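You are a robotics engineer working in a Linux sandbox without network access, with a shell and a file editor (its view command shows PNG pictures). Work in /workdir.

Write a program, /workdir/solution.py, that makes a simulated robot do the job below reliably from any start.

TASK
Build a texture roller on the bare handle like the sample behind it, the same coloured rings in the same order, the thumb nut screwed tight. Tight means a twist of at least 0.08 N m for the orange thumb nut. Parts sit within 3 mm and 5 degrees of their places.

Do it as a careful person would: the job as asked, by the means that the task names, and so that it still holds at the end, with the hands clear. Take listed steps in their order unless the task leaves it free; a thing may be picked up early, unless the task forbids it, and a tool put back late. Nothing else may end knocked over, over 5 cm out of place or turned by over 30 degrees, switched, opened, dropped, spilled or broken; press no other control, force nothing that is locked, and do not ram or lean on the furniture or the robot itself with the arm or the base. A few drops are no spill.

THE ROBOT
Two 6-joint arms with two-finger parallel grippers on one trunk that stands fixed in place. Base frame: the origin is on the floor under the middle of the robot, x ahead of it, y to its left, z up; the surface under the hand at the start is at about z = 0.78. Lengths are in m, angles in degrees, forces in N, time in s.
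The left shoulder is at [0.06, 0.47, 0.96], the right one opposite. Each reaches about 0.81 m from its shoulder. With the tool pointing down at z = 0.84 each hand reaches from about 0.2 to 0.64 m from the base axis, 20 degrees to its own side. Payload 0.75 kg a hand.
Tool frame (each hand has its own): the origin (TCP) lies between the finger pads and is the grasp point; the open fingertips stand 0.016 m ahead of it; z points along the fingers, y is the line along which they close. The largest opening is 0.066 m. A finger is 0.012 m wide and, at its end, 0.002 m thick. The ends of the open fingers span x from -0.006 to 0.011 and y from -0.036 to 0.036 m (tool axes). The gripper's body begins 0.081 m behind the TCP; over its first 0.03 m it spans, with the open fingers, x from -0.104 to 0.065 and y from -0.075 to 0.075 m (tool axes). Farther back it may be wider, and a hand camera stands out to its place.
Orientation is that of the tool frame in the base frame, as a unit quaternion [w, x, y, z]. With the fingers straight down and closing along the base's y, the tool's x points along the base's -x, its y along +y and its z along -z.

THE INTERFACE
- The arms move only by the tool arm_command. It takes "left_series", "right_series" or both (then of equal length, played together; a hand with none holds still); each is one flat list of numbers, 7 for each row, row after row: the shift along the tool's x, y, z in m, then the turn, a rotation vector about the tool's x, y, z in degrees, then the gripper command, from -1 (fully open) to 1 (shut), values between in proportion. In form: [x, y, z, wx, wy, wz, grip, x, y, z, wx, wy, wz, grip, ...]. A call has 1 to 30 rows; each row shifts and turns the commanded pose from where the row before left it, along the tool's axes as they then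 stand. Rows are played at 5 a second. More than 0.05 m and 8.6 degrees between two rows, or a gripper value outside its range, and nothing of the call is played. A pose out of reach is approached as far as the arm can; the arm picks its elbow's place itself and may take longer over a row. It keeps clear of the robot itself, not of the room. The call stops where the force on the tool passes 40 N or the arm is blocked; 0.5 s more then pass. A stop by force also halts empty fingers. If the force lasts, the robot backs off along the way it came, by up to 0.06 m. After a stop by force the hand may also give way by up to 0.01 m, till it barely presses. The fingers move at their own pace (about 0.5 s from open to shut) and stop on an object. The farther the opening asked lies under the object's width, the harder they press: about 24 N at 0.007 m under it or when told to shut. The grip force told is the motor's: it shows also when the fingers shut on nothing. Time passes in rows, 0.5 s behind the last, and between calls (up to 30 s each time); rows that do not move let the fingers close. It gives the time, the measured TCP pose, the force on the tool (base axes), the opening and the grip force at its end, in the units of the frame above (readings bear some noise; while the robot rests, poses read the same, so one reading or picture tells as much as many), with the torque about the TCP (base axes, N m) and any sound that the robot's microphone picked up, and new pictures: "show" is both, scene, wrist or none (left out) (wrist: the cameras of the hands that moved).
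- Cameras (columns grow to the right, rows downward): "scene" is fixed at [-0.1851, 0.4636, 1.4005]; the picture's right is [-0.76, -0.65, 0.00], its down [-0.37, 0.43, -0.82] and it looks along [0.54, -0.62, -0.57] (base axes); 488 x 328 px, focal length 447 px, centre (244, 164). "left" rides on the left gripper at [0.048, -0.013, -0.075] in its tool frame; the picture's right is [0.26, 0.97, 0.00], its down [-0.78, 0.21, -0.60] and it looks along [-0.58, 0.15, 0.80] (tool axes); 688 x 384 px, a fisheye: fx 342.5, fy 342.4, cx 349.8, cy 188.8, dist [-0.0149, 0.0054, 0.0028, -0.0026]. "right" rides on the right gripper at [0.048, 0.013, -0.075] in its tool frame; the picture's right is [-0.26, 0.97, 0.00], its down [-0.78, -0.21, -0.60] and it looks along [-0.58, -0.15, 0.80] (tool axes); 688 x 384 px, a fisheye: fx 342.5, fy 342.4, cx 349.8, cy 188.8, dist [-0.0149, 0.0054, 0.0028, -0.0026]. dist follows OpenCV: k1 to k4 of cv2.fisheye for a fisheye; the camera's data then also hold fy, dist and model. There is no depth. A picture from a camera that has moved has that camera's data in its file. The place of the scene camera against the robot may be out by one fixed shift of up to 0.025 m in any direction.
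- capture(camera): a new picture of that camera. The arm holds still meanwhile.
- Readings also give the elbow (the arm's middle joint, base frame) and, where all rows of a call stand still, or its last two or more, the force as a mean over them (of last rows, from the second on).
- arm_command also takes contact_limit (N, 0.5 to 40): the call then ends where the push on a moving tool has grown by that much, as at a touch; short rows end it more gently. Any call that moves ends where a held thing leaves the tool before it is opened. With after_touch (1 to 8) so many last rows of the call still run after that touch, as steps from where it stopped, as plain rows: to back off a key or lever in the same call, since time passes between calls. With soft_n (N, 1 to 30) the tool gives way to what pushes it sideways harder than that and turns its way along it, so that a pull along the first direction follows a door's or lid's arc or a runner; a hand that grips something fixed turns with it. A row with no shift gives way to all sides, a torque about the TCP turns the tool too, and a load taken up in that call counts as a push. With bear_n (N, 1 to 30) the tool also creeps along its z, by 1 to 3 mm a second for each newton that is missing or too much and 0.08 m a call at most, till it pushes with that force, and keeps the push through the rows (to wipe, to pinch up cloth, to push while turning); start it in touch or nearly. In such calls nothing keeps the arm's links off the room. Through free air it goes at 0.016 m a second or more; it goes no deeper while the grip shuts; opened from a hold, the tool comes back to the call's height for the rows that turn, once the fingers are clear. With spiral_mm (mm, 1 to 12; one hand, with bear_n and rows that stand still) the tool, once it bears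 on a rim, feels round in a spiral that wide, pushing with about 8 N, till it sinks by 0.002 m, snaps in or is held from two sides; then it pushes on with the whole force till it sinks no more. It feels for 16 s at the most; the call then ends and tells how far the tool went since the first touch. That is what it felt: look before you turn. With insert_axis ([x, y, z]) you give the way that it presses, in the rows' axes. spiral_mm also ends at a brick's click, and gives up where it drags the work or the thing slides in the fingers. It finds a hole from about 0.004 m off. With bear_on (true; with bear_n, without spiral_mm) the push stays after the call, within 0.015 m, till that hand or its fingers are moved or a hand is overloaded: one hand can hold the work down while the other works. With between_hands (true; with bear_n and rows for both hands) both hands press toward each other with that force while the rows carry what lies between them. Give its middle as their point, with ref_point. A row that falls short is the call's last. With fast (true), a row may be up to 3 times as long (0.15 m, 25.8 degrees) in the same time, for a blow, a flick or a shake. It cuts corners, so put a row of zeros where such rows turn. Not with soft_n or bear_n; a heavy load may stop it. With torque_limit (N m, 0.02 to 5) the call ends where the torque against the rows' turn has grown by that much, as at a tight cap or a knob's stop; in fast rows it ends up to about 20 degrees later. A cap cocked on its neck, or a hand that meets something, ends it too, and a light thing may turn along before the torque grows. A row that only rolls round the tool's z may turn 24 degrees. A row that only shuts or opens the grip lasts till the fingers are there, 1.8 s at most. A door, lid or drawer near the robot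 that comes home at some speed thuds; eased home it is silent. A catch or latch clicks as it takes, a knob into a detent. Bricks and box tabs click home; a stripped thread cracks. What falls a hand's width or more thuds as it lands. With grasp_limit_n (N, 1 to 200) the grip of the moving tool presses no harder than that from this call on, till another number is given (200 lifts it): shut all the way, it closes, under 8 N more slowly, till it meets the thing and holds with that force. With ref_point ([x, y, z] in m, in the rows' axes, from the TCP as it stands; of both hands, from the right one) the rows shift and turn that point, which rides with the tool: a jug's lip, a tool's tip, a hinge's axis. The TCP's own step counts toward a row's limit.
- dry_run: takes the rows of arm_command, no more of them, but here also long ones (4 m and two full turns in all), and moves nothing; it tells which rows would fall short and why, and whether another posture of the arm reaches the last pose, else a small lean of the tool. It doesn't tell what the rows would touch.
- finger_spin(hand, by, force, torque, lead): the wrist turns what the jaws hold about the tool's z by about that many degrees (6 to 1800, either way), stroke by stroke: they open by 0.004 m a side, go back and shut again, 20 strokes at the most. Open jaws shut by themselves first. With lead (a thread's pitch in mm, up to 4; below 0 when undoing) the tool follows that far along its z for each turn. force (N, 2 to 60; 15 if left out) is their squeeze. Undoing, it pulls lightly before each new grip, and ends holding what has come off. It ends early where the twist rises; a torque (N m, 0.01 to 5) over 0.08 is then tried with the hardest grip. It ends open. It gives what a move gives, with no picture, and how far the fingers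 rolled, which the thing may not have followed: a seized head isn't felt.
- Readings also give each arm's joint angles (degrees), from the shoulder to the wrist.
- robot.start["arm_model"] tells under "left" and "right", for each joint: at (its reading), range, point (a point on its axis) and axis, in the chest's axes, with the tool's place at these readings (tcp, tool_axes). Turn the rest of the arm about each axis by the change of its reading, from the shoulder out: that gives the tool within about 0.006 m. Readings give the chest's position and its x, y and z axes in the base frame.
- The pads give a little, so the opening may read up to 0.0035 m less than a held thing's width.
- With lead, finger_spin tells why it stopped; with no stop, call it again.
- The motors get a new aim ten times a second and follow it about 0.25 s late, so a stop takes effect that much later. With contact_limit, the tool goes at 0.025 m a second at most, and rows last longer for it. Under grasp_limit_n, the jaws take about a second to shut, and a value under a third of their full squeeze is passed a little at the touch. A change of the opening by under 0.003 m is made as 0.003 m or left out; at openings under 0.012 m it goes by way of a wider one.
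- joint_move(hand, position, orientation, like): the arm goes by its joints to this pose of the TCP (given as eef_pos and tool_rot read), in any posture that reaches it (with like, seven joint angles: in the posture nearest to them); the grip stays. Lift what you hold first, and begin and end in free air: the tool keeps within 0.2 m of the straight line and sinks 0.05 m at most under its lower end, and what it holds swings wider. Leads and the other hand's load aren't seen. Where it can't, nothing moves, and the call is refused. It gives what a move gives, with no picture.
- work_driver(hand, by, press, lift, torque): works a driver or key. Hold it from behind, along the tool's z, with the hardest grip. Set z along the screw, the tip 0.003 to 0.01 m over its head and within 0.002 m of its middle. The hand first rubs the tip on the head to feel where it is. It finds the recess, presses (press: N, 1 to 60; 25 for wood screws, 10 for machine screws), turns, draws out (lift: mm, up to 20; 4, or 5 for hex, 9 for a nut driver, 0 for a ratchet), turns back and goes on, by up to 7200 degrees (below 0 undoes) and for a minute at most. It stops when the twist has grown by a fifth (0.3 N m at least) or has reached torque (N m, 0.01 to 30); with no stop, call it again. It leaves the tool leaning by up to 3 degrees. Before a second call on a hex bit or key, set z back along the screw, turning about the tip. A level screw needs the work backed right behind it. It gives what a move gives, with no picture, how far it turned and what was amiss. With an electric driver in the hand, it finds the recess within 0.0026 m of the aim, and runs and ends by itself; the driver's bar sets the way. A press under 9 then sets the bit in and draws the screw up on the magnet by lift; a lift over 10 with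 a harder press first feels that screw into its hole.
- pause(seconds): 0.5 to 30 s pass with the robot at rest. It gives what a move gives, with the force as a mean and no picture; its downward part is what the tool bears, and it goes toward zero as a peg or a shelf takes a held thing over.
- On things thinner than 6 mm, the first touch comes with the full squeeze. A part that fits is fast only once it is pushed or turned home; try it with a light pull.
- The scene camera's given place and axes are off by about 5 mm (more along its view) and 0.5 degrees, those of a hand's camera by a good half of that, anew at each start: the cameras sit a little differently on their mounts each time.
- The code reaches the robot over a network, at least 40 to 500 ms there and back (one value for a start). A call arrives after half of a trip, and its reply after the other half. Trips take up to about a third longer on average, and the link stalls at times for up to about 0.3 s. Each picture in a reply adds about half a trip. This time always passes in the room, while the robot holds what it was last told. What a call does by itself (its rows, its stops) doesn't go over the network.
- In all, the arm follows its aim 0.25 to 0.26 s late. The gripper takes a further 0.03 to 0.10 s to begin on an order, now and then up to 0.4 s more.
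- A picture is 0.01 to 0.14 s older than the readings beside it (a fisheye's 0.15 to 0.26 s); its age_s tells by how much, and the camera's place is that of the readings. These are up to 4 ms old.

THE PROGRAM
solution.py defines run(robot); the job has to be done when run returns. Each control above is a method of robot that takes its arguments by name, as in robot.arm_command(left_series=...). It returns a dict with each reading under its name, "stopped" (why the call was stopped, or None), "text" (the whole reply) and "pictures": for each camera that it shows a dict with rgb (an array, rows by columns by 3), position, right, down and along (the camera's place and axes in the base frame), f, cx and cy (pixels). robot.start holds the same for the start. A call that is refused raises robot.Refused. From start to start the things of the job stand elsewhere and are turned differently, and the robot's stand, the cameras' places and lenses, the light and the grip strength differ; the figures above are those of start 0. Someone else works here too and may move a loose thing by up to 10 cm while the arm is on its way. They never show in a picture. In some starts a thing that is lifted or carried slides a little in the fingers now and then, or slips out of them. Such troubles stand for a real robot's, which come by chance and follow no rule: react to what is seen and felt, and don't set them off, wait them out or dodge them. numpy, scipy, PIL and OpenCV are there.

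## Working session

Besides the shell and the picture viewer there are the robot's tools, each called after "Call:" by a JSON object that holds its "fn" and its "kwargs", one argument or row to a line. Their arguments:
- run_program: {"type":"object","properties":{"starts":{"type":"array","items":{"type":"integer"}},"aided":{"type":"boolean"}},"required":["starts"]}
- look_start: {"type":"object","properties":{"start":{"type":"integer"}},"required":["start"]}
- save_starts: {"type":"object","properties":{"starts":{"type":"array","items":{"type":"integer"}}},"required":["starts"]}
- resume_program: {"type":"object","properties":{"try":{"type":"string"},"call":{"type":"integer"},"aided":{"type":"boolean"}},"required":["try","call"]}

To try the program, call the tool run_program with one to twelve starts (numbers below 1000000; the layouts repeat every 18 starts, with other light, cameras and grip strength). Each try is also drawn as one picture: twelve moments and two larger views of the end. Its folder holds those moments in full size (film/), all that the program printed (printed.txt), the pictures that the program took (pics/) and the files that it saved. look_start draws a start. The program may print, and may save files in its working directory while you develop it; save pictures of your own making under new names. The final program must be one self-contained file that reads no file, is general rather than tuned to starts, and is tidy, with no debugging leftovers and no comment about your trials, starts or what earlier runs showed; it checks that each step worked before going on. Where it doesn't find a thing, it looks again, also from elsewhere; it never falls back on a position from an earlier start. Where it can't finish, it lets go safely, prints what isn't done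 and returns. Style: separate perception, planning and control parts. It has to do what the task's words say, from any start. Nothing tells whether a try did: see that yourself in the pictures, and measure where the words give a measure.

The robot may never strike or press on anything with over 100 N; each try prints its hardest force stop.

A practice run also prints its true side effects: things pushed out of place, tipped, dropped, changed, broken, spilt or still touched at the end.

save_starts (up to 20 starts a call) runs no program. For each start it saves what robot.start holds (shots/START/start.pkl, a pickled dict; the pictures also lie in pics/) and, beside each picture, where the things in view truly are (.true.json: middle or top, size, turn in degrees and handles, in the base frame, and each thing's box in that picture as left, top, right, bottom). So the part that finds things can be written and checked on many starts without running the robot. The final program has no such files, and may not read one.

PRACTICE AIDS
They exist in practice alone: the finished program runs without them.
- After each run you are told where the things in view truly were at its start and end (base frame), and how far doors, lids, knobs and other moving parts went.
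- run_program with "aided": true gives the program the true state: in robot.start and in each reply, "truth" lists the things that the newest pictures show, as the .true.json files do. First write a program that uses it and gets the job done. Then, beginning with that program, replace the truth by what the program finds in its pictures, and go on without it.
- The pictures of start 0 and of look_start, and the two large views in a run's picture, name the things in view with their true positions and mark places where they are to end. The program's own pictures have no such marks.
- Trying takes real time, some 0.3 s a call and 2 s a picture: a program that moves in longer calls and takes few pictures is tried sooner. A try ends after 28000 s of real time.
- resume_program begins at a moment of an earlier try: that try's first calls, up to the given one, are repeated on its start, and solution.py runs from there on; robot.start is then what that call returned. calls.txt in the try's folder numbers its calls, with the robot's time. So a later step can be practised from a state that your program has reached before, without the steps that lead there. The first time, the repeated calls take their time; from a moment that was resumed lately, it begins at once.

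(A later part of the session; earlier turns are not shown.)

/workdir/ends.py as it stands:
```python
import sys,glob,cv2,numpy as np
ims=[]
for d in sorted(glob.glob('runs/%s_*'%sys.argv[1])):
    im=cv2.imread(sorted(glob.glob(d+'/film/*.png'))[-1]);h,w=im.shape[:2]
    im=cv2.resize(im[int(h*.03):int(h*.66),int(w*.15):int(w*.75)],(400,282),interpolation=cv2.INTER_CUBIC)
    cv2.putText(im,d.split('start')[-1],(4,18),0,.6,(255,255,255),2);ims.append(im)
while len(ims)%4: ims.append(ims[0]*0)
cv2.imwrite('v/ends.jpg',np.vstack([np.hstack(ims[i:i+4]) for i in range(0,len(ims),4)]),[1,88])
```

View /workdir/v/ends.jpg

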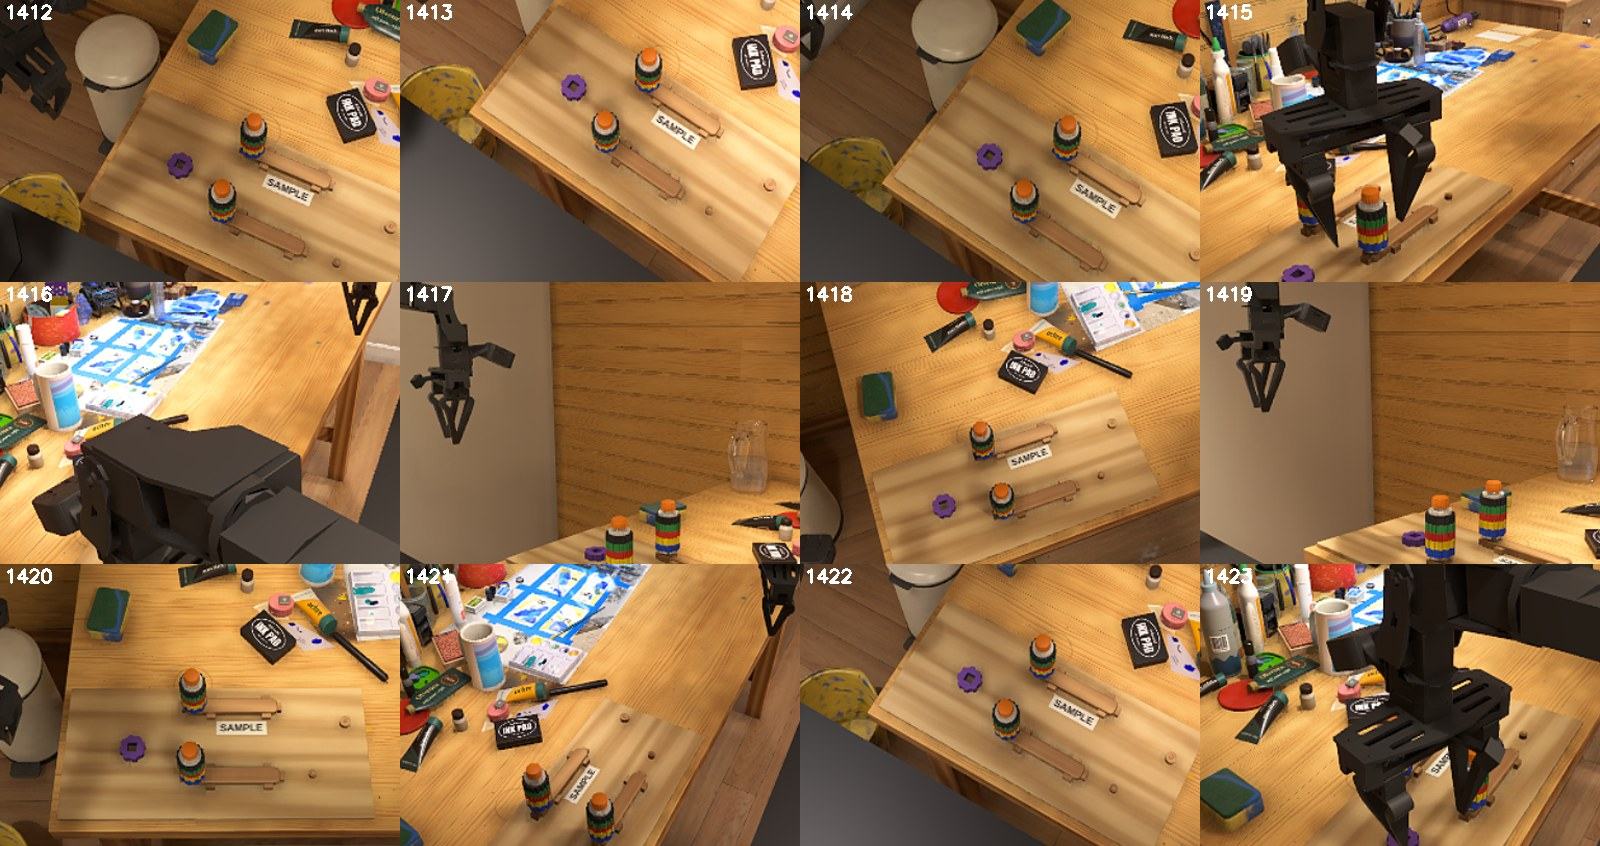

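Call:
{"fn": "run_program", "kwargs": {
  "starts": [1424,1425,1426,1427,1428,1429,1430,1431,1432,1433,1434,1435]
}}

```text
start 1424: the program ran to its end; ended at 643 s after 448 calls; force stops 0; side effects: none; picture: runs/056_start1424/film.png
truly, at the start (base frame, m): square core middle [0.315, -0.041, 0.822], turned 31.0 degrees; blue texture ring middle [0.418, 0.203, 0.795], turned -90.0 degrees; yellow texture ring middle [0.496, 0.123, 0.795], turned -90.0 degrees; red texture ring middle [0.34, 0.203, 0.795], turned -90.0 degrees; green texture ring middle [0.34, 0.123, 0.795], turned -90.0 degrees; black texture ring middle [0.496, 0.203, 0.795], turned -90.0 degrees; white end disc middle [0.468, -0.257, 0.799], turned -90.0 degrees; steel washer middle [0.373, -0.193, 0.798], turned -90.0 degrees; orange thumb nut middle [0.393, -0.274, 0.796], turned -80.0 degrees; purple texture ring middle [0.418, 0.123, 0.795], turned -90.0 degrees; bare roller handle middle [0.368, -0.053, 0.84], turned -90.0 degrees; sample roller middle [0.496, -0.049, 0.842], turned -90.0 degrees; roller board middle [0.418, -0.025, 0.79], turned -90.0 degrees; black marker middle [0.603, -0.298, 0.788], turned -137.0 degrees; black ink pad lid middle [0.643, -0.124, 0.794], turned -138.0 degrees; ochre paint tube cap middle [0.663, -0.24, 0.799], turned 118.0 degrees
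truly, at the end (base frame, m): blue texture ring middle [0.367, 0.014, 0.818], turned 119.0 degrees; yellow texture ring middle [0.367, 0.015, 0.83], turned -151.0 degrees; red texture ring middle [0.366, 0.014, 0.842], turned -150.0 degrees; green texture ring middle [0.366, 0.014, 0.854], turned -150.0 degrees; black texture ring middle [0.367, 0.014, 0.866], turned -150.0 degrees; white end disc middle [0.367, 0.014, 0.875], turned -60.0 degrees; orange thumb nut middle [0.367, 0.015, 0.888], turned -22.0 degrees; purple texture ring middle [0.417, 0.122, 0.795], turned -90.0 degrees; black marker middle [0.603, -0.298, 0.788], turned -137.0 degrees; bare roller handle middle [0.367, -0.053, 0.84], turned -91.0 degrees; roller board middle [0.417, -0.026, 0.79], turned -90.0 degrees
The roller is built (blue, yellow, red, green, black); the nut took a twist of 0.25 N m.

start 1425: the program ran to its end; ended at 716 s after 408 calls; force stops 0; side effects: none; picture: runs/056_start1425/film.png
truly, at the start (base frame, m): square core middle [0.26, -0.03, 0.822], turned 41.0 degrees; blue texture ring middle [0.368, 0.153, 0.795], turned -90.0 degrees; yellow texture ring middle [0.446, 0.073, 0.795], turned -90.0 degrees; red texture ring middle [0.29, 0.153, 0.795], turned -90.0 degrees; green texture ring middle [0.29, 0.073, 0.795], turned -90.0 degrees; black texture ring middle [0.446, 0.153, 0.795], turned -90.0 degrees; white end disc middle [0.418, -0.307, 0.799], turned -90.0 degrees; steel washer middle [0.323, -0.243, 0.798], turned -90.0 degrees; orange thumb nut middle [0.387, -0.379, 0.787], turned 165.0 degrees; purple texture ring middle [0.368, 0.073, 0.795], turned -90.0 degrees; sample roller middle [0.446, -0.099, 0.842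], turned -90.0 degrees; roller board middle [0.368, -0.075, 0.79], turned -90.0 degrees; bare roller handle middle [0.318, -0.103, 0.84], turned -90.0 degrees; sponge middle [0.64, 0.135, 0.796]; black ink pad lid middle [0.593, -0.174, 0.794], turned -138.0 degrees; black marker middle [0.553, -0.348, 0.788], turned -137.0 degrees
truly, at the end (base frame, m): square core middle [0.317, -0.035, 0.84], turned 60.0 degrees; blue texture ring middle [0.318, -0.035, 0.818], turned -30.0 degrees; yellow texture ring middle [0.318, -0.035, 0.83], turned -120.0 degrees; red texture ring middle [0.317, -0.035, 0.842], turned -30.0 degrees; green texture ring middle [0.317, -0.035, 0.854], turned -30.0 degrees; black texture ring middle [0.317, -0.035, 0.866], turned -120.0 degrees; white end disc middle [0.317, -0.035, 0.875], turned -58.0 degrees; orange thumb nut middle [0.318, -0.035, 0.888], turned -133.0 degrees; black marker middle [0.553, -0.348, 0.788], turned -137.0 degrees; bare roller handle middle [0.317, -0.103, 0.84], turned -90.0 degrees; purple texture ring middle [0.368, 0.073, 0.795], turned -90.0 degrees; roller board middle [0.367, -0.075, 0.79], turned -90.0 degrees; ochre paint tube cap middle [0.613, -0.29, 0.799], turned 118.0 degrees; sample roller middle [0.445, -0.099, 0.842], turned -90.0 degrees; white paper scrap middle [0.604, -0.246, 0.78], its own corners [[0.57, -0.242, 0.78], [0.578, -0.306, 0.78], [0.633, -0.23, 0.78], [0.633, -0.203, 0.78]], 100% lying open; black ink pad lid middle [0.593, -0.174, 0.794], turned -138.0 degrees
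The roller is built (blue, yellow, red, green, black); the nut took a twist of 0.36 N m.

start 1426: the program ran to its end; ended at 836 s after 501 calls; force stops 0; side effects: none; picture: runs/056_start1426/film.png
truly, at the start (base frame, m): square core middle [0.419, -0.22, 0.813], turned -89.0 degrees; blue texture ring middle [0.518, 0.303, 0.795], turned -90.0 degrees; yellow texture ring middle [0.596, 0.223, 0.795], turned -90.0 degrees; red texture ring middle [0.44, 0.303, 0.795], turned -90.0 degrees; green texture ring middle [0.44, 0.223, 0.795], turned -90.0 degrees; black texture ring middle [0.596, 0.303, 0.795], turned -90.0 degrees; white end disc middle [0.568, -0.157, 0.799], turned -90.0 degrees; steel washer middle [0.473, -0.093, 0.798], turned -90.0 degrees; orange thumb nut middle [0.485, -0.267, 0.787], turned -38.0 degrees; bare roller handle middle [0.468, 0.047, 0.84], turned -90.0 degrees; roller board middle [0.518, 0.075, 0.79], turned -90.0 degrees; purple texture ring middle [0.518, 0.223, 0.795], turned -90.0 degrees; sample roller middle [0.596, 0.051, 0.842], turned -90.0 degrees; black marker middle [0.703, -0.198, 0.788], turned -137.0 degrees
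truly, at the end (base frame, m): blue texture ring middle [0.465, 0.115, 0.818], turned -137.0 degrees; yellow texture ring middle [0.465, 0.115, 0.83], turned -137.0 degrees; red texture ring middle [0.466, 0.115, 0.842], turned -137.0 degrees; green texture ring middle [0.465, 0.115, 0.854], turned -137.0 degrees; black texture ring middle [0.465, 0.114, 0.866], turned -47.0 degrees; white end disc middle [0.465, 0.114, 0.875], turned -130.0 degrees; orange thumb nut middle [0.465, 0.114, 0.888], turned -56.0 degrees; purple texture ring middle [0.516, 0.221, 0.795], turned -91.0 degrees; bare roller handle middle [0.464, 0.046, 0.84], turned -91.0 degrees
The roller is built (blue, yellow, red, green, black); the nut took a twist of 0.30 N m.

start 1427: the program ran to its end; ended at 990 s after 518 calls; force stops 0; side effects: none; picture: runs/056_start1427/film.png
truly, at the start (base frame, m): square core middle [0.555, -0.304, 0.813], turned -44.0 degrees; blue texture ring middle [0.518, 0.253, 0.795], turned -90.0 degrees; yellow texture ring middle [0.596, 0.173, 0.795], turned -90.0 degrees; red texture ring middle [0.44, 0.253, 0.795], turned -90.0 degrees; green texture ring middle [0.44, 0.173, 0.795], turned -90.0 degrees; black texture ring middle [0.596, 0.253, 0.795], turned -90.0 degrees; white end disc middle [0.568, -0.207, 0.799], turned -90.0 degrees; steel washer middle [0.473, -0.143, 0.798], turned -90.0 degrees; orange thumb nut middle [0.424, -0.33, 0.787], turned -137.0 degrees; bare roller handle middle [0.468, -0.003, 0.84], turned -90.0 degrees; purple texture ring middle [0.518, 0.173, 0.795], turned -90.0 degrees; roller board middle [0.518, 0.025, 0.79], turned -90.0 degrees; sample roller middle [0.596, 0.001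, 0.842], turned -90.0 degrees
truly, at the end (base frame, m): blue texture ring middle [0.466, 0.065, 0.818], turned -137.0 degrees; yellow texture ring middle [0.466, 0.065, 0.83], turned -47.0 degrees; red texture ring middle [0.466, 0.064, 0.842], turned -47.0 degrees; green texture ring middle [0.466, 0.064, 0.854], turned -137.0 degrees; black texture ring middle [0.466, 0.065, 0.866], turned -137.0 degrees; white end disc middle [0.467, 0.064, 0.875], turned -102.0 degrees; orange thumb nut middle [0.467, 0.064, 0.888], turned 104.0 degrees; purple texture ring middle [0.517, 0.172, 0.795], turned -90.0 degrees
Trying again, as the core is no longer where it was.
Trying again, as the nut has not gone over the axle.
The roller is built (blue, yellow, red, green, black); the nut took a twist of 0.26 N m.

start 1428: the program ran to its end; ended at 662 s after 417 calls; force stops 0; side effects: none; picture: runs/056_start1428/film.png
truly, at the start (base frame, m): square core middle [0.342, -0.246, 0.822], turned -39.0 degrees; blue texture ring middle [0.368, 0.203, 0.795], turned -90.0 degrees; yellow texture ring middle [0.446, 0.123, 0.795], turned -90.0 degrees; red texture ring middle [0.29, 0.203, 0.795], turned -90.0 degrees; green texture ring middle [0.29, 0.123, 0.795], turned -90.0 degrees; black texture ring middle [0.446, 0.203, 0.795], turned -90.0 degrees; white end disc middle [0.418, -0.257, 0.799], turned -90.0 degrees; steel washer middle [0.323, -0.193, 0.798], turned -90.0 degrees; orange thumb nut middle [0.375, -0.324, 0.787], turned -23.0 degrees; sample roller middle [0.446, -0.049, 0.842], turned -90.0 degrees; purple texture ring middle [0.368, 0.123, 0.795], turned -90.0 degrees; bare roller handle middle [0.318, -0.053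, 0.84], turned -90.0 degrees; roller board middle [0.368, -0.025, 0.79], turned -90.0 degrees; black marker middle [0.553, -0.298, 0.788], turned -137.0 degrees; ochre paint tube cap middle [0.613, -0.24, 0.799], turned 118.0 degrees; white paper scrap middle [0.604, -0.196, 0.78], its own corners [[0.57, -0.191, 0.78], [0.578, -0.256, 0.78], [0.633, -0.18, 0.78], [0.633, -0.153, 0.78]], 100% lying open
truly, at the end (base frame, m): blue texture ring middle [0.318, 0.016, 0.818], turned -137.0 degrees; yellow texture ring middle [0.317, 0.016, 0.83], turned -137.0 degrees; red texture ring middle [0.317, 0.016, 0.842], turned -47.0 degrees; green texture ring middle [0.317, 0.016, 0.854], turned -138.0 degrees; black texture ring middle [0.317, 0.016, 0.866], turned -138.0 degrees; white end disc middle [0.317, 0.016, 0.875], turned -103.0 degrees; orange thumb nut middle [0.317, 0.015, 0.888], turned -69.0 degrees; purple texture ring middle [0.367, 0.123, 0.795], turned -90.0 degrees; black marker middle [0.553, -0.298, 0.788], turned -137.0 degrees; bare roller handle middle [0.316, -0.052, 0.84], turned -91.0 degrees; ochre paint tube cap middle [0.613, -0.24, 0.799], turned 118.0 degrees; roller board middle [0.366, -0.025, 0.79], turned -90.0 degrees; white paper scrap middle [0.604, -0.196, 0.78], its own corners [[0.57, -0.191, 0.78], [0.578, -0.256, 0.78], [0.633, -0.18, 0.78], [0.633, -0.153, 0.78]], 100% lying open
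The roller is built (blue, yellow, red, green, black); the nut took a twist of 0.30 N m.

start 1429: the program ran to its end; ended at 807 s after 526 calls; force stops 0; side effects: none; picture: runs/056_start1429/film.png
truly, at the start (base frame, m): square core middle [0.363, -0.2, 0.822], turned 52.0 degrees; blue texture ring middle [0.468, 0.253, 0.795], turned -90.0 degrees; yellow texture ring middle [0.546, 0.173, 0.795], turned -90.0 degrees; red texture ring middle [0.39, 0.253, 0.795], turned -90.0 degrees; green texture ring middle [0.39, 0.173, 0.795], turned -90.0 degrees; black texture ring middle [0.546, 0.253, 0.795], turned -90.0 degrees; white end disc middle [0.518, -0.207, 0.799], turned -90.0 degrees; steel washer middle [0.423, -0.143, 0.798], turned -90.0 degrees; orange thumb nut middle [0.546, -0.275, 0.787], turned 27.0 degrees; bare roller handle middle [0.418, -0.003, 0.84], turned -90.0 degrees; purple texture ring middle [0.468, 0.173, 0.795], turned -90.0 degrees; roller board middle [0.468, 0.025, 0.79], turned -90.0 degrees; sample roller middle [0.546, 0.001, 0.842], turned -90.0 degrees; black marker middle [0.653, -0.248, 0.788], turned -137.0 degrees; ochre paint tube cap middle [0.713, -0.19, 0.799], turned 118.0 degrees; white paper scrap middle [0.704, -0.146, 0.78], its own corners [[0.67, -0.142, 0.78], [0.678, -0.206, 0.78], [0.733, -0.13, 0.78], [0.733, -0.103, 0.78]], 100% lying open
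truly, at the end (base frame, m): blue texture ring middle [0.418, 0.064, 0.818], turned -93.0 degrees; yellow texture ring middle [0.418, 0.064, 0.83], turned -93.0 degrees; red texture ring middle [0.418, 0.064, 0.842], turned -92.0 degrees; green texture ring middle [0.418, 0.064, 0.854], turned -92.0 degrees; black texture ring middle [0.418, 0.064, 0.866], turned -92.0 degrees; white end disc middle [0.418, 0.064, 0.875], turned -150.0 degrees; orange thumb nut middle [0.418, 0.064, 0.888], turned -22.0 degrees; purple texture ring middle [0.467, 0.172, 0.795], turned -90.0 degrees
Trying again, as the blue is no longer where it was.
The roller is built (blue, yellow, red, green, black); the nut took a twist of 0.28 N m.

start 1430: the program ran to its end; ended at 787 s after 510 calls; force stops 0; side effects: none; picture: runs/056_start1430/film.png
truly, at the start (base frame, m): square core middle [0.267, 0.035, 0.822], turned -105.0 degrees; blue texture ring middle [0.368, 0.303, 0.795], turned -90.0 degrees; yellow texture ring middle [0.446, 0.223, 0.795], turned -90.0 degrees; red texture ring middle [0.29, 0.303, 0.795], turned -90.0 degrees; green texture ring middle [0.29, 0.223, 0.795], turned -90.0 degrees; black texture ring middle [0.446, 0.303, 0.795], turned -90.0 degrees; white end disc middle [0.418, -0.157, 0.799], turned -90.0 degrees; steel washer middle [0.323, -0.093, 0.798], turned -90.0 degrees; orange thumb nut middle [0.341, -0.175, 0.796], turned 47.0 degrees; purple texture ring middle [0.368, 0.223, 0.795], turned -90.0 degrees; sample roller middle [0.446, 0.051, 0.842], turned -90.0 degrees; bare roller handle middle [0.318, 0.047, 0.84], turned -90.0 degrees; roller board middle [0.368, 0.075, 0.79], turned -90.0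 degrees; black marker middle [0.553, -0.198, 0.788], turned -137.0 degrees; black ink pad lid middle [0.593, -0.024, 0.794], turned -138.0 degrees; ochre paint tube cap middle [0.613, -0.14, 0.799], turned 118.0 degrees
truly, at the end (base frame, m): blue texture ring middle [0.316, 0.118, 0.818], turned -146.0 degrees; yellow texture ring middle [0.316, 0.118, 0.83], turned -146.0 degrees; red texture ring middle [0.316, 0.118, 0.842], turned -146.0 degrees; green texture ring middle [0.316, 0.118, 0.854], turned -146.0 degrees; black texture ring middle [0.316, 0.118, 0.866], turned -146.0 degrees; white end disc middle [0.317, 0.118, 0.875], turned -10.0 degrees; orange thumb nut middle [0.317, 0.118, 0.888], turned 135.0 degrees; purple texture ring middle [0.367, 0.225, 0.795], turned -91.0 degrees; sample roller middle [0.444, 0.052, 0.842], turned -90.0 degrees; roller board middle [0.366, 0.077, 0.79], turned -91.0 degrees; bare roller handle middle [0.316, 0.05, 0.84], turned -91.0 degrees; black marker middle [0.553, -0.198, 0.788], turned -137.0 degrees; sponge middle [0.64, 0.285, 0.796]
Trying again, as the board is not where it was.
The roller is built (blue, yellow, red, green, black); the nut took a twist of 0.26 N m.

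start 1431: the program ran to its end; ended at 729 s after 478 calls; force stops 0; side effects: none; picture: runs/056_start1431/film.png
truly, at the start (base frame, m): square core middle [0.288, -0.23, 0.822], turned 126.0 degrees; blue texture ring middle [0.368, 0.253, 0.795], turned -90.0 degrees; yellow texture ring middle [0.446, 0.173, 0.795], turned -90.0 degrees; red texture ring middle [0.29, 0.253, 0.795], turned -90.0 degrees; green texture ring middle [0.29, 0.173, 0.795], turned -90.0 degrees; black texture ring middle [0.446, 0.253, 0.795], turned -90.0 degrees; white end disc middle [0.418, -0.207, 0.799], turned -90.0 degrees; steel washer middle [0.323, -0.143, 0.798], turned -90.0 degrees; orange thumb nut middle [0.42, -0.305, 0.787], turned 102.0 degrees; bare roller handle middle [0.318, -0.003, 0.84], turned -90.0 degrees; sample roller middle [0.446, 0.001, 0.842], turned -90.0 degrees; roller board middle [0.368, 0.025, 0.79], turned -90.0 degrees; purple texture ring middle [0.368, 0.173, 0.795], turned -90.0 degrees; black marker middle [0.553, -0.248, 0.788], turned -137.0 degrees; ochre paint tube cap middle [0.613, -0.19, 0.799], turned 118.0 degrees; white paper scrap middle [0.604, -0.146, 0.78], its own corners [[0.57, -0.142, 0.78], [0.578, -0.206, 0.78], [0.633, -0.13, 0.78], [0.633, -0.103, 0.78]], 100% lying open
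truly, at the end (base frame, m): square core middle [0.317, 0.065, 0.84], turned -60.0 degrees; blue texture ring middle [0.318, 0.065, 0.818], turned -150.0 degrees; yellow texture ring middle [0.318, 0.065, 0.83], turned -150.0 degrees; red texture ring middle [0.318, 0.065, 0.842], turned -60.0 degrees; green texture ring middle [0.318, 0.065, 0.854], turned -150.0 degrees; black texture ring middle [0.318, 0.065, 0.866], turned -150.0 degrees; white end disc middle [0.317, 0.065, 0.875], turned -75.0 degrees; orange thumb nut middle [0.317, 0.065, 0.888], turned -51.0 degrees; purple texture ring middle [0.367, 0.172, 0.795], turned -90.0 degrees; black marker middle [0.553, -0.248, 0.788], turned -137.0 degrees; sample roller middle [0.444, 0.0, 0.842], turned -90.0 degrees; roller board middle [0.366, 0.024, 0.79], turned -90.0 degrees; ochre paint tube cap middle [0.613, -0.19, 0.799], turned 118.0 degrees; bare roller handle middle [0.316, -0.003, 0.84], turned -91.0 degrees; sponge middle [0.64, 0.235, 0.796]
Trying again, as the black cannot be seen in the fingers.
Trying again, as the black cannot be seen in the fingers.
Trying again, as the black cannot be seen in the fingers.
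The roller is built (blue, yellow, red, green, black); the nut took a twist of 0.29 N m.

start 1432: the program ran to its end; ended at 669 s after 413 calls; force stops 0; side effects: none; picture: runs/056_start1432/film.png
truly, at the start (base frame, m): square core middle [0.386, -0.005, 0.822], turned -65.0 degrees; blue texture ring middle [0.368, 0.203, 0.795], turned -90.0 degrees; yellow texture ring middle [0.446, 0.123, 0.795], turned -90.0 degrees; red texture ring middle [0.29, 0.203, 0.795], turned -90.0 degrees; green texture ring middle [0.29, 0.123, 0.795], turned -90.0 degrees; black texture ring middle [0.446, 0.203, 0.795], turned -90.0 degrees; white end disc middle [0.418, -0.257, 0.799], turned -90.0 degrees; steel washer middle [0.323, -0.193, 0.798], turned -90.0 degrees; orange thumb nut middle [0.341, -0.338, 0.787], turned -159.0 degrees; bare roller handle middle [0.318, -0.053, 0.84], turned -90.0 degrees; sample roller middle [0.446, -0.049, 0.842], turned -90.0 degrees; purple texture ring middle [0.368, 0.123, 0.795], turned -90.0 degrees; roller board middle [0.368, -0.025, 0.79], turned -90.0 degrees; black marker middle [0.553, -0.298, 0.788], turned -137.0 degrees; black ink pad lid middle [0.593, -0.124, 0.794], turned -138.0 degrees; black ink pad middle [0.593, -0.124, 0.787], turned -138.0 degrees
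truly, at the end (base frame, m): blue texture ring middle [0.317, 0.015, 0.818], turned -147.0 degrees; yellow texture ring middle [0.317, 0.015, 0.83], turned -147.0 degrees; red texture ring middle [0.317, 0.015, 0.842], turned -57.0 degrees; green texture ring middle [0.317, 0.015, 0.854], turned -147.0 degrees; black texture ring middle [0.317, 0.015, 0.866], turned -147.0 degrees; white end disc middle [0.317, 0.015, 0.875], turned -60.0 degrees; orange thumb nut middle [0.317, 0.015, 0.888], turned -69.0 degrees; purple texture ring middle [0.368, 0.122, 0.795], turned -90.0 degrees; black marker middle [0.553, -0.298, 0.788], turned -137.0 degrees; bare roller handle middle [0.317, -0.053, 0.84], turned -91.0 degrees; ochre paint tube cap middle [0.613, -0.24, 0.799], turned 118.0 degrees; roller board middle [0.367, -0.026, 0.79], turned -90.0 degrees; white paper scrap middle [0.604, -0.196, 0.78], its own corners [[0.57, -0.192, 0.78], [0.578, -0.256, 0.78], [0.633, -0.18, 0.78], [0.633, -0.153, 0.78]], 100% lying open; sample roller middle [0.445, -0.05, 0.842], turned -90.0 degrees
The roller is built (blue, yellow, red, green, black); the nut took a twist of 0.29 N m.

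start 1433: the program ran to its end; ended at 998 s after 557 calls; force stops 0; side effects: none; picture: runs/056_start1433/film.png
truly, at the start (base frame, m): square core middle [0.416, -0.095, 0.822], turned -98.0 degrees; blue texture ring middle [0.518, 0.353, 0.795], turned -90.0 degrees; yellow texture ring middle [0.596, 0.273, 0.795], turned -90.0 degrees; red texture ring middle [0.44, 0.353, 0.795], turned -90.0 degrees; green texture ring middle [0.44, 0.273, 0.795], turned -90.0 degrees; black texture ring middle [0.596, 0.353, 0.795], turned -90.0 degrees; white end disc middle [0.568, -0.107, 0.799], turned -90.0 degrees; steel washer middle [0.473, -0.043, 0.798], turned -90.0 degrees; orange thumb nut middle [0.465, -0.235, 0.787], turned -71.0 degrees; bare roller handle middle [0.468, 0.097, 0.84], turned -90.0 degrees; roller board middle [0.518, 0.125, 0.79], turned -90.0 degrees; purple texture ring middle [0.518, 0.273, 0.795], turned -90.0 degrees; sample roller middle [0.596, 0.101, 0.842], turned -90.0 degrees
truly, at the end (base frame, m): blue texture ring middle [0.468, 0.165, 0.818], turned -122.0 degrees; yellow texture ring middle [0.468, 0.165, 0.83], turned -122.0 degrees; red texture ring middle [0.468, 0.165, 0.842], turned -122.0 degrees; green texture ring middle [0.468, 0.165, 0.854], turned -122.0 degrees; black texture ring middle [0.468, 0.166, 0.866], turned -122.0 degrees; white end disc middle [0.468, 0.165, 0.875], turned -107.0 degrees; orange thumb nut middle [0.468, 0.165, 0.888], turned 97.0 degrees; bare roller handle middle [0.467, 0.098, 0.84], turned -91.0 degrees; roller board middle [0.517, 0.125, 0.79], turned -90.0 degrees; sample roller middle [0.595, 0.101, 0.842], turned -90.0 degrees
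Trying again, as the left hand is held up.
The roller is built (blue, yellow, red, green, black); the nut took a twist of 0.41 N m.

start 1434: the program ran to its end; ended at 896 s after 501 calls; force stops 0; side effects: none; picture: runs/056_start1434/film.png
truly, at the start (base frame, m): square core middle [0.392, -0.309, 0.793], turned -88.0 degrees; blue texture ring middle [0.468, 0.253, 0.795], turned -90.0 degrees; yellow texture ring middle [0.546, 0.173, 0.795], turned -90.0 degrees; red texture ring middle [0.39, 0.253, 0.795], turned -90.0 degrees; green texture ring middle [0.39, 0.173, 0.795], turned -90.0 degrees; black texture ring middle [0.546, 0.253, 0.795], turned -90.0 degrees; white end disc middle [0.518, -0.207, 0.799], turned -90.0 degrees; steel washer middle [0.423, -0.143, 0.798], turned -90.0 degrees; orange thumb nut middle [0.423, -0.207, 0.796], turned -90.0 degrees; bare roller handle middle [0.418, -0.003, 0.84], turned -90.0 degrees; purple texture ring middle [0.468, 0.173, 0.795], turned -90.0 degrees; roller board middle [0.468, 0.025, 0.79], turned -90.0 degrees; sample roller middle [0.546, 0.001, 0.842], turned -90.0 degrees; black marker middle [0.653, -0.248, 0.788], turned -137.0 degrees; black ink pad lid middle [0.693, -0.074, 0.794], turned -138.0 degrees; ochre paint tube cap middle [0.713, -0.19, 0.799], turned 118.0 degrees
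truly, at the end (base frame, m): blue texture ring middle [0.416, 0.064, 0.818], turned -101.0 degrees; yellow texture ring middle [0.416, 0.063, 0.83], turned -101.0 degrees; red texture ring middle [0.416, 0.063, 0.842], turned 169.0 degrees; green texture ring middle [0.416, 0.063, 0.854], turned -101.0 degrees; black texture ring middle [0.416, 0.063, 0.866], turned -101.0 degrees; white end disc middle [0.416, 0.064, 0.875], turned -148.0 degrees; orange thumb nut middle [0.416, 0.064, 0.888], turned 120.0 degrees; purple texture ring middle [0.467, 0.171, 0.795], turned -90.0 degrees
The roller is built (blue, yellow, red, green, black); the nut took a twist of 0.23 N m.

start 1435: the program ran to its end; ended at 928 s after 518 calls; force stops 0; side effects: none; picture: runs/056_start1435/film.png
truly, at the start (base frame, m): square core middle [0.353, -0.067, 0.822], turned 92.0 degrees; blue texture ring middle [0.468, 0.303, 0.795], turned -90.0 degrees; yellow texture ring middle [0.546, 0.223, 0.795], turned -90.0 degrees; red texture ring middle [0.39, 0.303, 0.795], turned -90.0 degrees; green texture ring middle [0.39, 0.223, 0.795], turned -90.0 degrees; black texture ring middle [0.546, 0.303, 0.795], turned -90.0 degrees; white end disc middle [0.518, -0.157, 0.799], turned -90.0 degrees; steel washer middle [0.423, -0.093, 0.798], turned -90.0 degrees; orange thumb nut middle [0.527, -0.227, 0.787], turned 23.0 degrees; purple texture ring middle [0.468, 0.223, 0.795], turned -90.0 degrees; bare roller handle middle [0.418, 0.047, 0.84], turned -90.0 degrees; sample roller middle [0.546, 0.051, 0.842], turned -90.0 degrees; roller board middle [0.468, 0.075, 0.79], turned -90.0 degrees; black marker middle [0.653, -0.198, 0.788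], turned -137.0 degrees; ochre paint tube cap middle [0.713, -0.14, 0.799], turned 118.0 degrees; white paper scrap middle [0.704, -0.096, 0.78], its own corners [[0.67, -0.092, 0.78], [0.678, -0.156, 0.78], [0.733, -0.08, 0.78], [0.733, -0.053, 0.78]], 100% lying open
truly, at the end (base frame, m): blue texture ring middle [0.417, 0.115, 0.818], turned -137.0 degrees; yellow texture ring middle [0.417, 0.114, 0.83], turned -137.0 degrees; red texture ring middle [0.417, 0.114, 0.842], turned -137.0 degrees; green texture ring middle [0.417, 0.115, 0.854], turned -137.0 degrees; black texture ring middle [0.417, 0.114, 0.866], turned -138.0 degrees; white end disc middle [0.417, 0.115, 0.875], turned -152.0 degrees; orange thumb nut middle [0.418, 0.114, 0.888], turned -5.0 degrees; purple texture ring middle [0.468, 0.222, 0.795], turned -90.0 degrees; bare roller handle middle [0.417, 0.047, 0.84], turned -91.0 degrees; roller board middle [0.467, 0.074, 0.79], turned -90.0 degrees; sample roller middle [0.545, 0.05, 0.842], turned -90.0 degrees
The roller is built (blue, yellow, red, green, black); the nut took a twist of 0.42 N m.
```

```bash
cd /workdir && python ends.py 056 && cat replay.py && cat mm.py && ls runs/056_start1431 && ls runs/056_start1431/pics | wc -l
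```

```text
"""Offline replay of a run's pictures with an ideal robot in between: python replay.py 044_start1403"""
import sys,os,glob,json,pickle
os.environ['OMP_NUM_THREADS']='1'
sys.path.insert(0,'/workdir')
import hooks
from hooks import *
run=sys.argv[1];n=run.split('start')[1]
start=pickle.load(open(f'/workdir/shots/{n}/start.pkl','rb'))
d=f'/workdir/runs/{run}/pics/'
pics=sorted(f for f in glob.glob(d+'*.png') if not os.path.basename(f).startswith('000'))
def data(f):
    j=json.load(open(f[:-4]+'.json'));j['rgb']=cv2.imread(f)[...,::-1].copy();return j
def cam(j): return pose(j['position'],nearest_rotation(np.c_[j['right'],j['down'],j['along']]))
for h in HANDS: start['pictures'][h]=dict(start['pictures'][h],rgb=data(d+f'000_{h}.png')['rgb'])
class Fake:
    class Refused(Exception): pass
    def __init__(s):
        s.start=start;s.ch={h:Chain(start,h) for h in HANDS};s.T={h:s.ch[h].read_pose(start) for h in HANDS}
        s.mount={h:inverse(s.T[h])@cam(start['pictures'][h]) for h in HANDS};s.w={h:.0659 for h in HANDS};s.width=.02
    def reading(s):
        r=dict(stopped=None,text='',time_s=0)
        for h in HANDS:
            q=np.zeros(7);q[Chain.JOINTS]=np.degrees(s.ch[h].solve(s.T[h]));x,y,z,w=Rotation.from_matrix(s.T[h][:3,:3]).as_quat()
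            r.update({h+'_joint angles':q,h+'_eef_pos':s.T[h][:3,3],h+'_tool_rot':[w,x,y,z],h+'_grip_width':s.w[h],h+'_moment':np.zeros(3),h+'_force':[0,0,0]})
        return r
    def arm_command(s,**k):
        for h in HANDS:
            for row in np.reshape(k.get(h+'_series',[]),(-1,7)):
                s.T[h]=s.T[h]@step_pose(np.r_[row[:3],np.radians(row[3:6])]);s.w[h]=s.width if row[6]==1 else (1-row[6])*.033
        return s.reading()
    def capture(s,camera):
        if not pics: raise SystemExit('no more pictures')
        f=pics.pop(0);assert camera in f,(camera,f)
        j=data(f);old=s.T[camera];s.T[camera]=cam(j)@inverse(s.mount[camera]);r=s.reading();S.job.eyes.follow(r);S.job.arms[camera].command=s.T[camera]
        log('PIC',os.path.basename(f),'jump',(difference(s.T[camera],old)*[1000,1000,1000,57,57,57]).round(1));S.n=int(os.path.basename(f)[:3])-1
        return dict(r,pictures={camera:j})
fake=Fake()
m=Job.mount
def mount(j,part): fake.width=part.kind.width;return m(j,part)
Job.mount=mount
out=f'/workdir/runs/{run}/replay';os.makedirs(out,exist_ok=True);os.chdir(out)
hooks.main(fake)
import cv2,numpy as np,sys
# python mm.py run pic pic ... : crops round the fingertips
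d='runs/'+sys.argv[1]+'/pics/';ims=[]
for n in sys.argv[2:]:
    i=cv2.imread(d+n[:-1]+{'l':'_left','r':'_right'}[n[-1]]+'.png')
    i=((i[40:240,230:470]/255)**.75*255).astype('uint8');i=cv2.resize(i,None,fx=1.8,fy=1.8,interpolation=cv2.INTER_CUBIC);cv2.putText(i,n,(5,20),0,.7,(0,0,255),2);ims.append(i)
while len(ims)%4: ims.append(0*ims[0])
cv2.imwrite('v/m.jpg',np.vstack([np.hstack(ims[k:k+4]) for k in range(0,len(ims),4)]),[1,85])
calls.txt
film
film.png
pics
printed.txt
solution.py
166
```

View /workdir/v/ends.jpg

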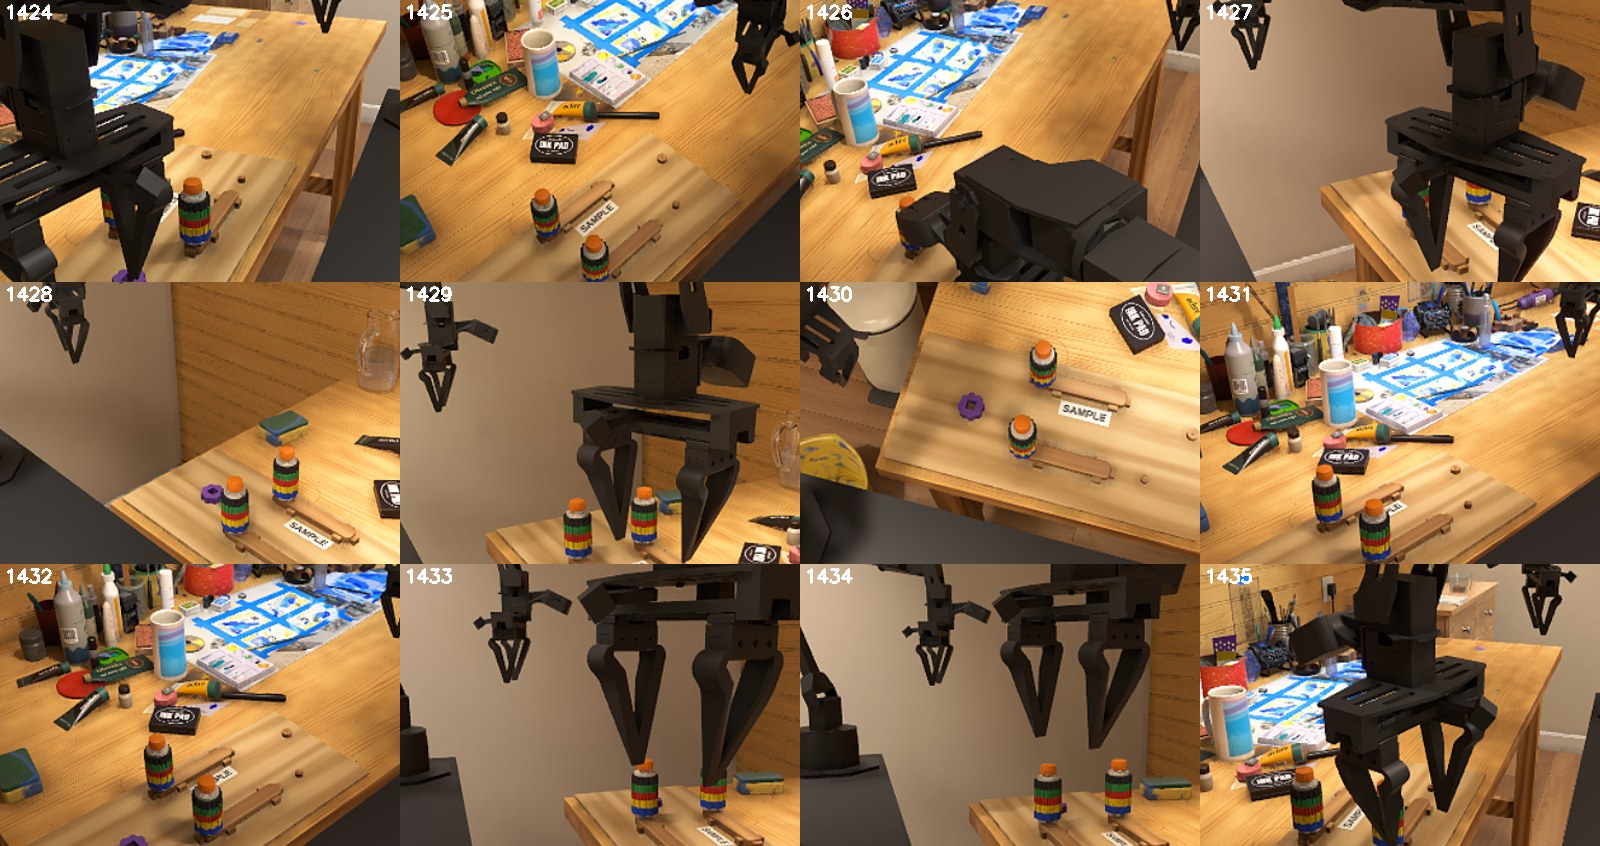

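Call:
{"fn": "save_starts", "kwargs": {
  "starts": [1427,1430,1431,1433]
}}

```text
shots/1427: start.pkl, pics/000_scene.true.json, pics/000_right.true.json, pics/000_left.true.json
shots/1430: start.pkl, pics/000_scene.true.json, pics/000_right.true.json, pics/000_left.true.json
shots/1431: start.pkl, pics/000_scene.true.json, pics/000_right.true.json, pics/000_left.true.json
shots/1433: start.pkl, pics/000_scene.true.json, pics/000_right.true.json, pics/000_left.true.json
```

```bash
cd /workdir && (timeout 500 python replay.py 056_start1431 > /tmp/r1431.txt 2>&1 & timeout 500 python replay.py 056_start1430 > /tmp/r1430.txt 2>&1; wait); timeout 300 python replay.py 056_start1433 > /tmp/r1433.txt 2>&1; tail -n 8 /tmp/r143*.txt | cut -c1-200; for s in 1430 1431 1433; do echo == $s; grep -n PRINT runs/056_start$s/replay/log.txt | cut -c1-140 | head; done
```

```text
==> /tmp/r1430.txt <==
    def capture(s,**k): return s.took(s.r.capture(**k))
                                      ~~~~~~~~~~~^^^^^
  File "/workdir/replay.py", line 33, in capture
    f=pics.pop(0);assert camera in f,(camera,f)
                         ^^^^^^^^^^^
AssertionError: ('left', '/workdir/runs/056_start1430/pics/358_right.png')

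355 end cpu 95

==> /tmp/r1431.txt <==
240 Trying again, as the black has not gone over the axle.
259 Trying again, as the black cannot be seen in the fingers.
no more pictures

==> /tmp/r1433.txt <==
    def capture(s,**k): return s.took(s.r.capture(**k))
                                      ~~~~~~~~~~~^^^^^
  File "/workdir/replay.py", line 33, in capture
    f=pics.pop(0);assert camera in f,(camera,f)
                         ^^^^^^^^^^^
AssertionError: ('right', '/workdir/runs/056_start1433/pics/351_left.png')

339 end cpu 59
== 1430
302: 354     0    PRINT Trying again, as the washer cannot be seen in the fingers.
304: 355     0  PRINT Traceback (most recent call last):
344: 355     0  PRINT end cpu 95
== 1431
206: 240     0    PRINT Trying again, as the black has not gone over the axle.
218: 259     0    PRINT Trying again, as the black cannot be seen in the fingers.
== 1433
243: 338     0    PRINT Trying again, as the disc has swung in the fingers.
245: 339     0  PRINT Traceback (most recent call last):
285: 339     0  PRINT end cpu 59
```

```bash
cd /workdir && f(){ sed -n "$2p" runs/056_start$1/replay/log.txt | sed -E 's/ +/ /g; s/\[ /[/g; s/\.( |\])/\1/g; s/ lag .*//' | grep -vE " (deliver|stock|settled|travel) " | cut -d' ' -f2,4- | cut -c1-170; }; echo 1431; f 1431 180,262; echo 1430; f 1430 270,303; echo 1433; f 1433 222,244
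```

```text
1431
221 watch True black[board] [78.9 228.9] z0.1 yaw0 tilt0.1 b1.23 fix0.75 
221 hold 0.9 left [449 256 808] yaw0 lean0 -> 0.1 handle [0 0 75] yaw-59 lean0 tool [317 65 883] yaw-59 lean0
221 take left black [449 256 808] yaw0 lean0
222 PIC 223_left.png jump [0.7 -0.7 -0.2 -0.2 -0.4 0.3]
223 watch True black[board] [78.7 229 ] z0.1 yaw0 tilt0.2 b1.22 fix0.70 
227 shut 46.0
227 thread_on black [0 0 75] yaw-59 lean0
228 PIC 232_left.png jump [0.3 -2.7 2.6 -0.3 -0 0.6]
232 watch True black[left] [-51 37.8] z123.3 yaw-71 tilt0.4 axle[-0.5 -2.7] inhand[3.6 0 22 ] b1.04 fix0.62 
235 PIC 234_left.png jump [-0.6 -3.2 13.6 -0.3 -0.9 -12.2]
234 watch True black[left] [-50.8 38.7] z121.9 yaw-70 tilt0.6 axle[-0.2 -1.8] inhand[3.4 0.1 22.8] b1.22 fix0.63 
241 PIC 236_left.png jump [0.7 -2.4 10.5 -0.6 -1.1 -10.7]
236 watch True black[left] [-49.2 37.9] z120.4 yaw-70 tilt1.2 axle[1.4 -2.6] inhand[3.3 0.1 22.9] b1.21 fix0.61 
242 PIC 238_left.png jump [-0 -2.1 10 -0.7 -1 -10.7]
238 watch True black[left] [-49.6 38.6] z120.1 yaw-70 tilt0.9 axle[0.9 -1.9] inhand[3.3 0.1 22.9] b1.22 fix0.63 
259 PIC 240_left.png jump [0.1 -1.4 43.9 -0.5 -1.1 -10.8]
240 watch True black[left] [-49.6 39 ] z118.7 yaw-70 tilt0.9 axle[0.9 -1.5] inhand[3.3 0.1 22.9] b1.23 fix0.63 
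240 PRINT Trying again, as the black has not gone over the axle.
240 lift_and_look black
241 PIC 242_left.png jump [0.2 -0.2 -3 -0 -0 -0 ]
242 watch True black[left] [-49.3 39.3] z119.3 yaw-70 tilt0.9 axle[1.2 -1.3] inhand[3.3 0.1 22.9] b1.19 fix0.62 
242 thread_on black [0 0 75] yaw-59 lean0
243 PIC 245_left.png jump [150.4 186.6 -99.3 -0.5 -1 18.4]
245 watch True black[left] [99.1 225 ] z23.8 yaw-41 tilt1.0 inhand[3.4 0 22.7] b1.25 fix0.66 
247 PIC 259_left.png jump [151.3 185.7 -63.4 -1 -0.7 18.1]
259 watch False black[left] [99.2 224.7] z46.7 yaw-41 tilt1.1 inhand[3.4 0 22.7] b-0.09 fix0.47 
259 PRINT Trying again, as the black cannot be seen in the fingers.
259 lift_and_look black
260 PIC 261_left.png jump [-2.1 1.1 -103.4 0.7 -0.5 -10.4]
261 watch False black[left] [97.8 225.4] z19.2 yaw-52 tilt0.9 inhand[3.4 0 22.7] b0.06 fix0.77 
261 thread_on black [0 0 75] yaw-59 lean0
262 PIC 267_left.png jump [-0 -1.9 3.2 -1 -1 -10.9]
267 watch True black[left] [-49.4 39.2] z127.2 yaw-67 tilt1.3 axle[1.3 -1.5] inhand[3.5 0.1 20.5] b1.22 fix0.59 
270 PIC 271_left.png jump [0.1 0.1 -1.1 -0.1 -0.2 0.1]
271 watch True black[left] [-50.3 40.6] z108.9 yaw-59 tilt0.1 axle[0.3 0.2] inhand[3.7 0.1 20.2] b1.20 fix0.58 
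285 PIC 287_left.png jump [0.1 0.1 -1.5 0 -0.2 -0.1]
287 watch True black[left] [-50.6 40.5] z73.6 yaw-61 tilt0.5 axle[0.1 -0.1] inhand[3.9 0 20.5] b1.16 fix0.71 
289 PIC 290_left.png jump [-1 1.8 -11.6 1.1 0.7 0.1]
290 watch True black[handle] [-51 40.5] z70.9 yaw29 tilt0.2 axle[-0.3 -0 ] b1.25 fix0.63 
290 MOUNTED black[handle] [-51 40.5] z70.9 yaw29 tilt0.2 axle[-0.3 -0 ] cpu 59
290 mount disc
290 pick disc
290 hold 1.4 right [418 -205 812] yaw44 lean10 -> 1.1 handle [0 0 95] yaw15 lean0 tool [316 68 899] yaw60 lean10
293 PIC 295_right.png jump [2 1.4 4.9 0.2 -0.2 0.2]
295 watch True disc[board] [50.1 -232.1] z8.0 yaw-2 tilt0.1 b1.01 fix0.75 
295 hold 1.4 right [417 -205 812] yaw43 lean10 -> 1.1 handle [0 0 95] yaw15 lean0 tool [316 68 899] yaw60 lean10
295 take right disc [417 -205 812] yaw43 lean10
296 PIC 297_right.png jump [-1.6 1.3 -0.5 0.2 -0.1 0.9]
297 watch True disc[board] [50.5 -232.1] z8.1 yaw-2 tilt0.2 b0.93 fix0.70 
302 shut 36.0
302 thread_on disc [0 0 95] yaw15 lean0
303 PIC 306_right.png jump [-1.9 1.8 3.4 -0.1 -0.6 0.2]
306 watch True disc[right] [-51.3 42.1] z126.1 yaw16 tilt1.6 axle[-0.5 1.9] inhand[3.9 -0.3 14.5] b0.75 fix0.65 
309 PIC 313_right.png jump [-0.5 0.5 -3.6 0.3 -0.4 -0.2]
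313 watch True disc[right] [-51.2 40.8] z106.3 yaw15 tilt0.1 axle[-0.4 0.5] inhand[4.2 -0.2 13.9] b0.79 fix0.71 
318 PIC 330_right.png jump [0.2 -0 -1.2 0.3 -0.4 0.1]
330 watch True disc[right] [-50.6 40.3] z94.5 yaw15 tilt0.3 axle[0.2 -0 ] inhand[4.4 -0.1 13.4] b0.80 fix0.70 
332 PIC 333_right.png jump [0 -1.5 -8.3 -0.9 0.2 0 ]
1430
322 PIC 323_left.png jump [-1.8 4 -10.7 1.5 0.7 -0.1]
323 watch True disc[handle] [-49.8 40.3] z83.2 yaw-0 tilt0.2 axle[0.5 -0.3] b0.90 fix0.66 
323 MOUNTED disc[handle] [-49.8 40.3] z83.2 yaw-0 tilt0.2 axle[0.5 -0.3] cpu 84
323 mount washer
323 pick washer
323 hold 3.0 left [331 -94 811] yaw-76 lean20 -> 1.8 handle [0 0 95] yaw15 lean0 tool [327 115 899] yaw-61 lean20
325 PIC 326_left.png jump [0.7 2.1 5.4 0.3 -0.6 0.3]
326 watch True washer[board] [-44.8 -168 ] z8.1 yaw-1 tilt0.1 b0.96 fix0.65 
326 hold 3.0 left [330 -94 812] yaw-76 lean20 -> 1.8 handle [0 0 95] yaw15 lean0 tool [327 114 899] yaw-61 lean20
326 take left washer [330 -94 812] yaw-76 lean20
327 PIC 328_left.png jump [-0.3 -1.7 -0.3 -0.2 -0.2 -0.1]
328 watch True washer[board] [-44.7 -168 ] z8.0 yaw-1 tilt0.1 b1.00 fix0.54 
332 shut 19.6
332 thread_on washer [0 0 95] yaw15 lean0
333 PIC 336_left.png jump [-1.2 0.9 2.8 -0.3 -1.4 14.5]
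336 watch True washer[left] [-51.3 40.3] z124.8 yaw30 tilt0.5 axle[-1 -0.6] inhand[4.6 0.2 14.7] b0.89 fix0.59 
339 PIC 342_left.png jump [1 0 -2.3 -0.3 -0.8 0.2]
342 watch True washer[left] [-48.6 40.2] z106.9 yaw31 tilt0.8 axle[1.7 -0.7] inhand[4.5 0.2 14.8] b0.83 fix0.58 
343 PIC 350_left.png jump [0.6 -1.7 -13.4 -0.3 -0.6 -0.1]
350 watch True washer[left] [-49.2 39.1] z93.3 yaw30 tilt0.9 axle[1.1 -1.8] inhand[4.5 0.1 14.8] b0.74 fix0.59 
352 PIC 354_left.png jump [-1.7 2.2 7.6 1.3 -0.4 0.1]
354 watch False washer[left] [-51.6 43.2] z114.9 yaw30 tilt1.2 axle[-1.3 2.3] inhand[4.5 0.1 14.8] b-0.04 fix0.52 
354 PRINT Trying again, as the washer cannot be seen in the fingers.
354 lift_and_look washer
1433
320 MOUNTED black[handle] [-49.8 40.7] z71.5 yaw-31 tilt0.3 axle[-0.3 0.2] cpu 53
320 mount disc
320 pick disc
320 hold 8.8 right [566 -111 812] yaw44 lean20 -> 7.7 board [-96 -108 0] yaw0 lean0 tool [421 15 804] yaw44 lean20
323 PIC 325_right.png jump [2.6 -0.5 6.3 0.6 -0 -0.6]
325 watch True disc[board] [50.9 -232.2] z7.7 yaw-0 tilt0.2 b0.99 fix0.77 
325 hold 8.8 right [568 -110 812] yaw44 lean20 -> 7.8 board [-96 -108 0] yaw0 lean0 tool [423 16 804] yaw45 lean20
325 take right disc [568 -110 812] yaw44 lean20
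326 PIC 327_right.png jump [-0.8 1.9 -0.2 0.1 0.1 -0 ]
327 watch True disc[board] [50.5 -232.2] z8.0 yaw-0 tilt0.3 b0.90 fix0.69 
332 shut 36.0
332 set_down disc [-96 -108 0] yaw0 lean0
333 PIC 338_right.png jump [0.4 62.9 7.7 0.6 -0.1 -0 ]
338 watch True disc[right] [-93.6 -43.7] z37.0 yaw1 tilt1.3 inhand[2.5 -0.4 13.6] b0.81 fix0.57 
338 PRINT Trying again, as the disc has swung in the fingers.
338 lift_and_look disc
```

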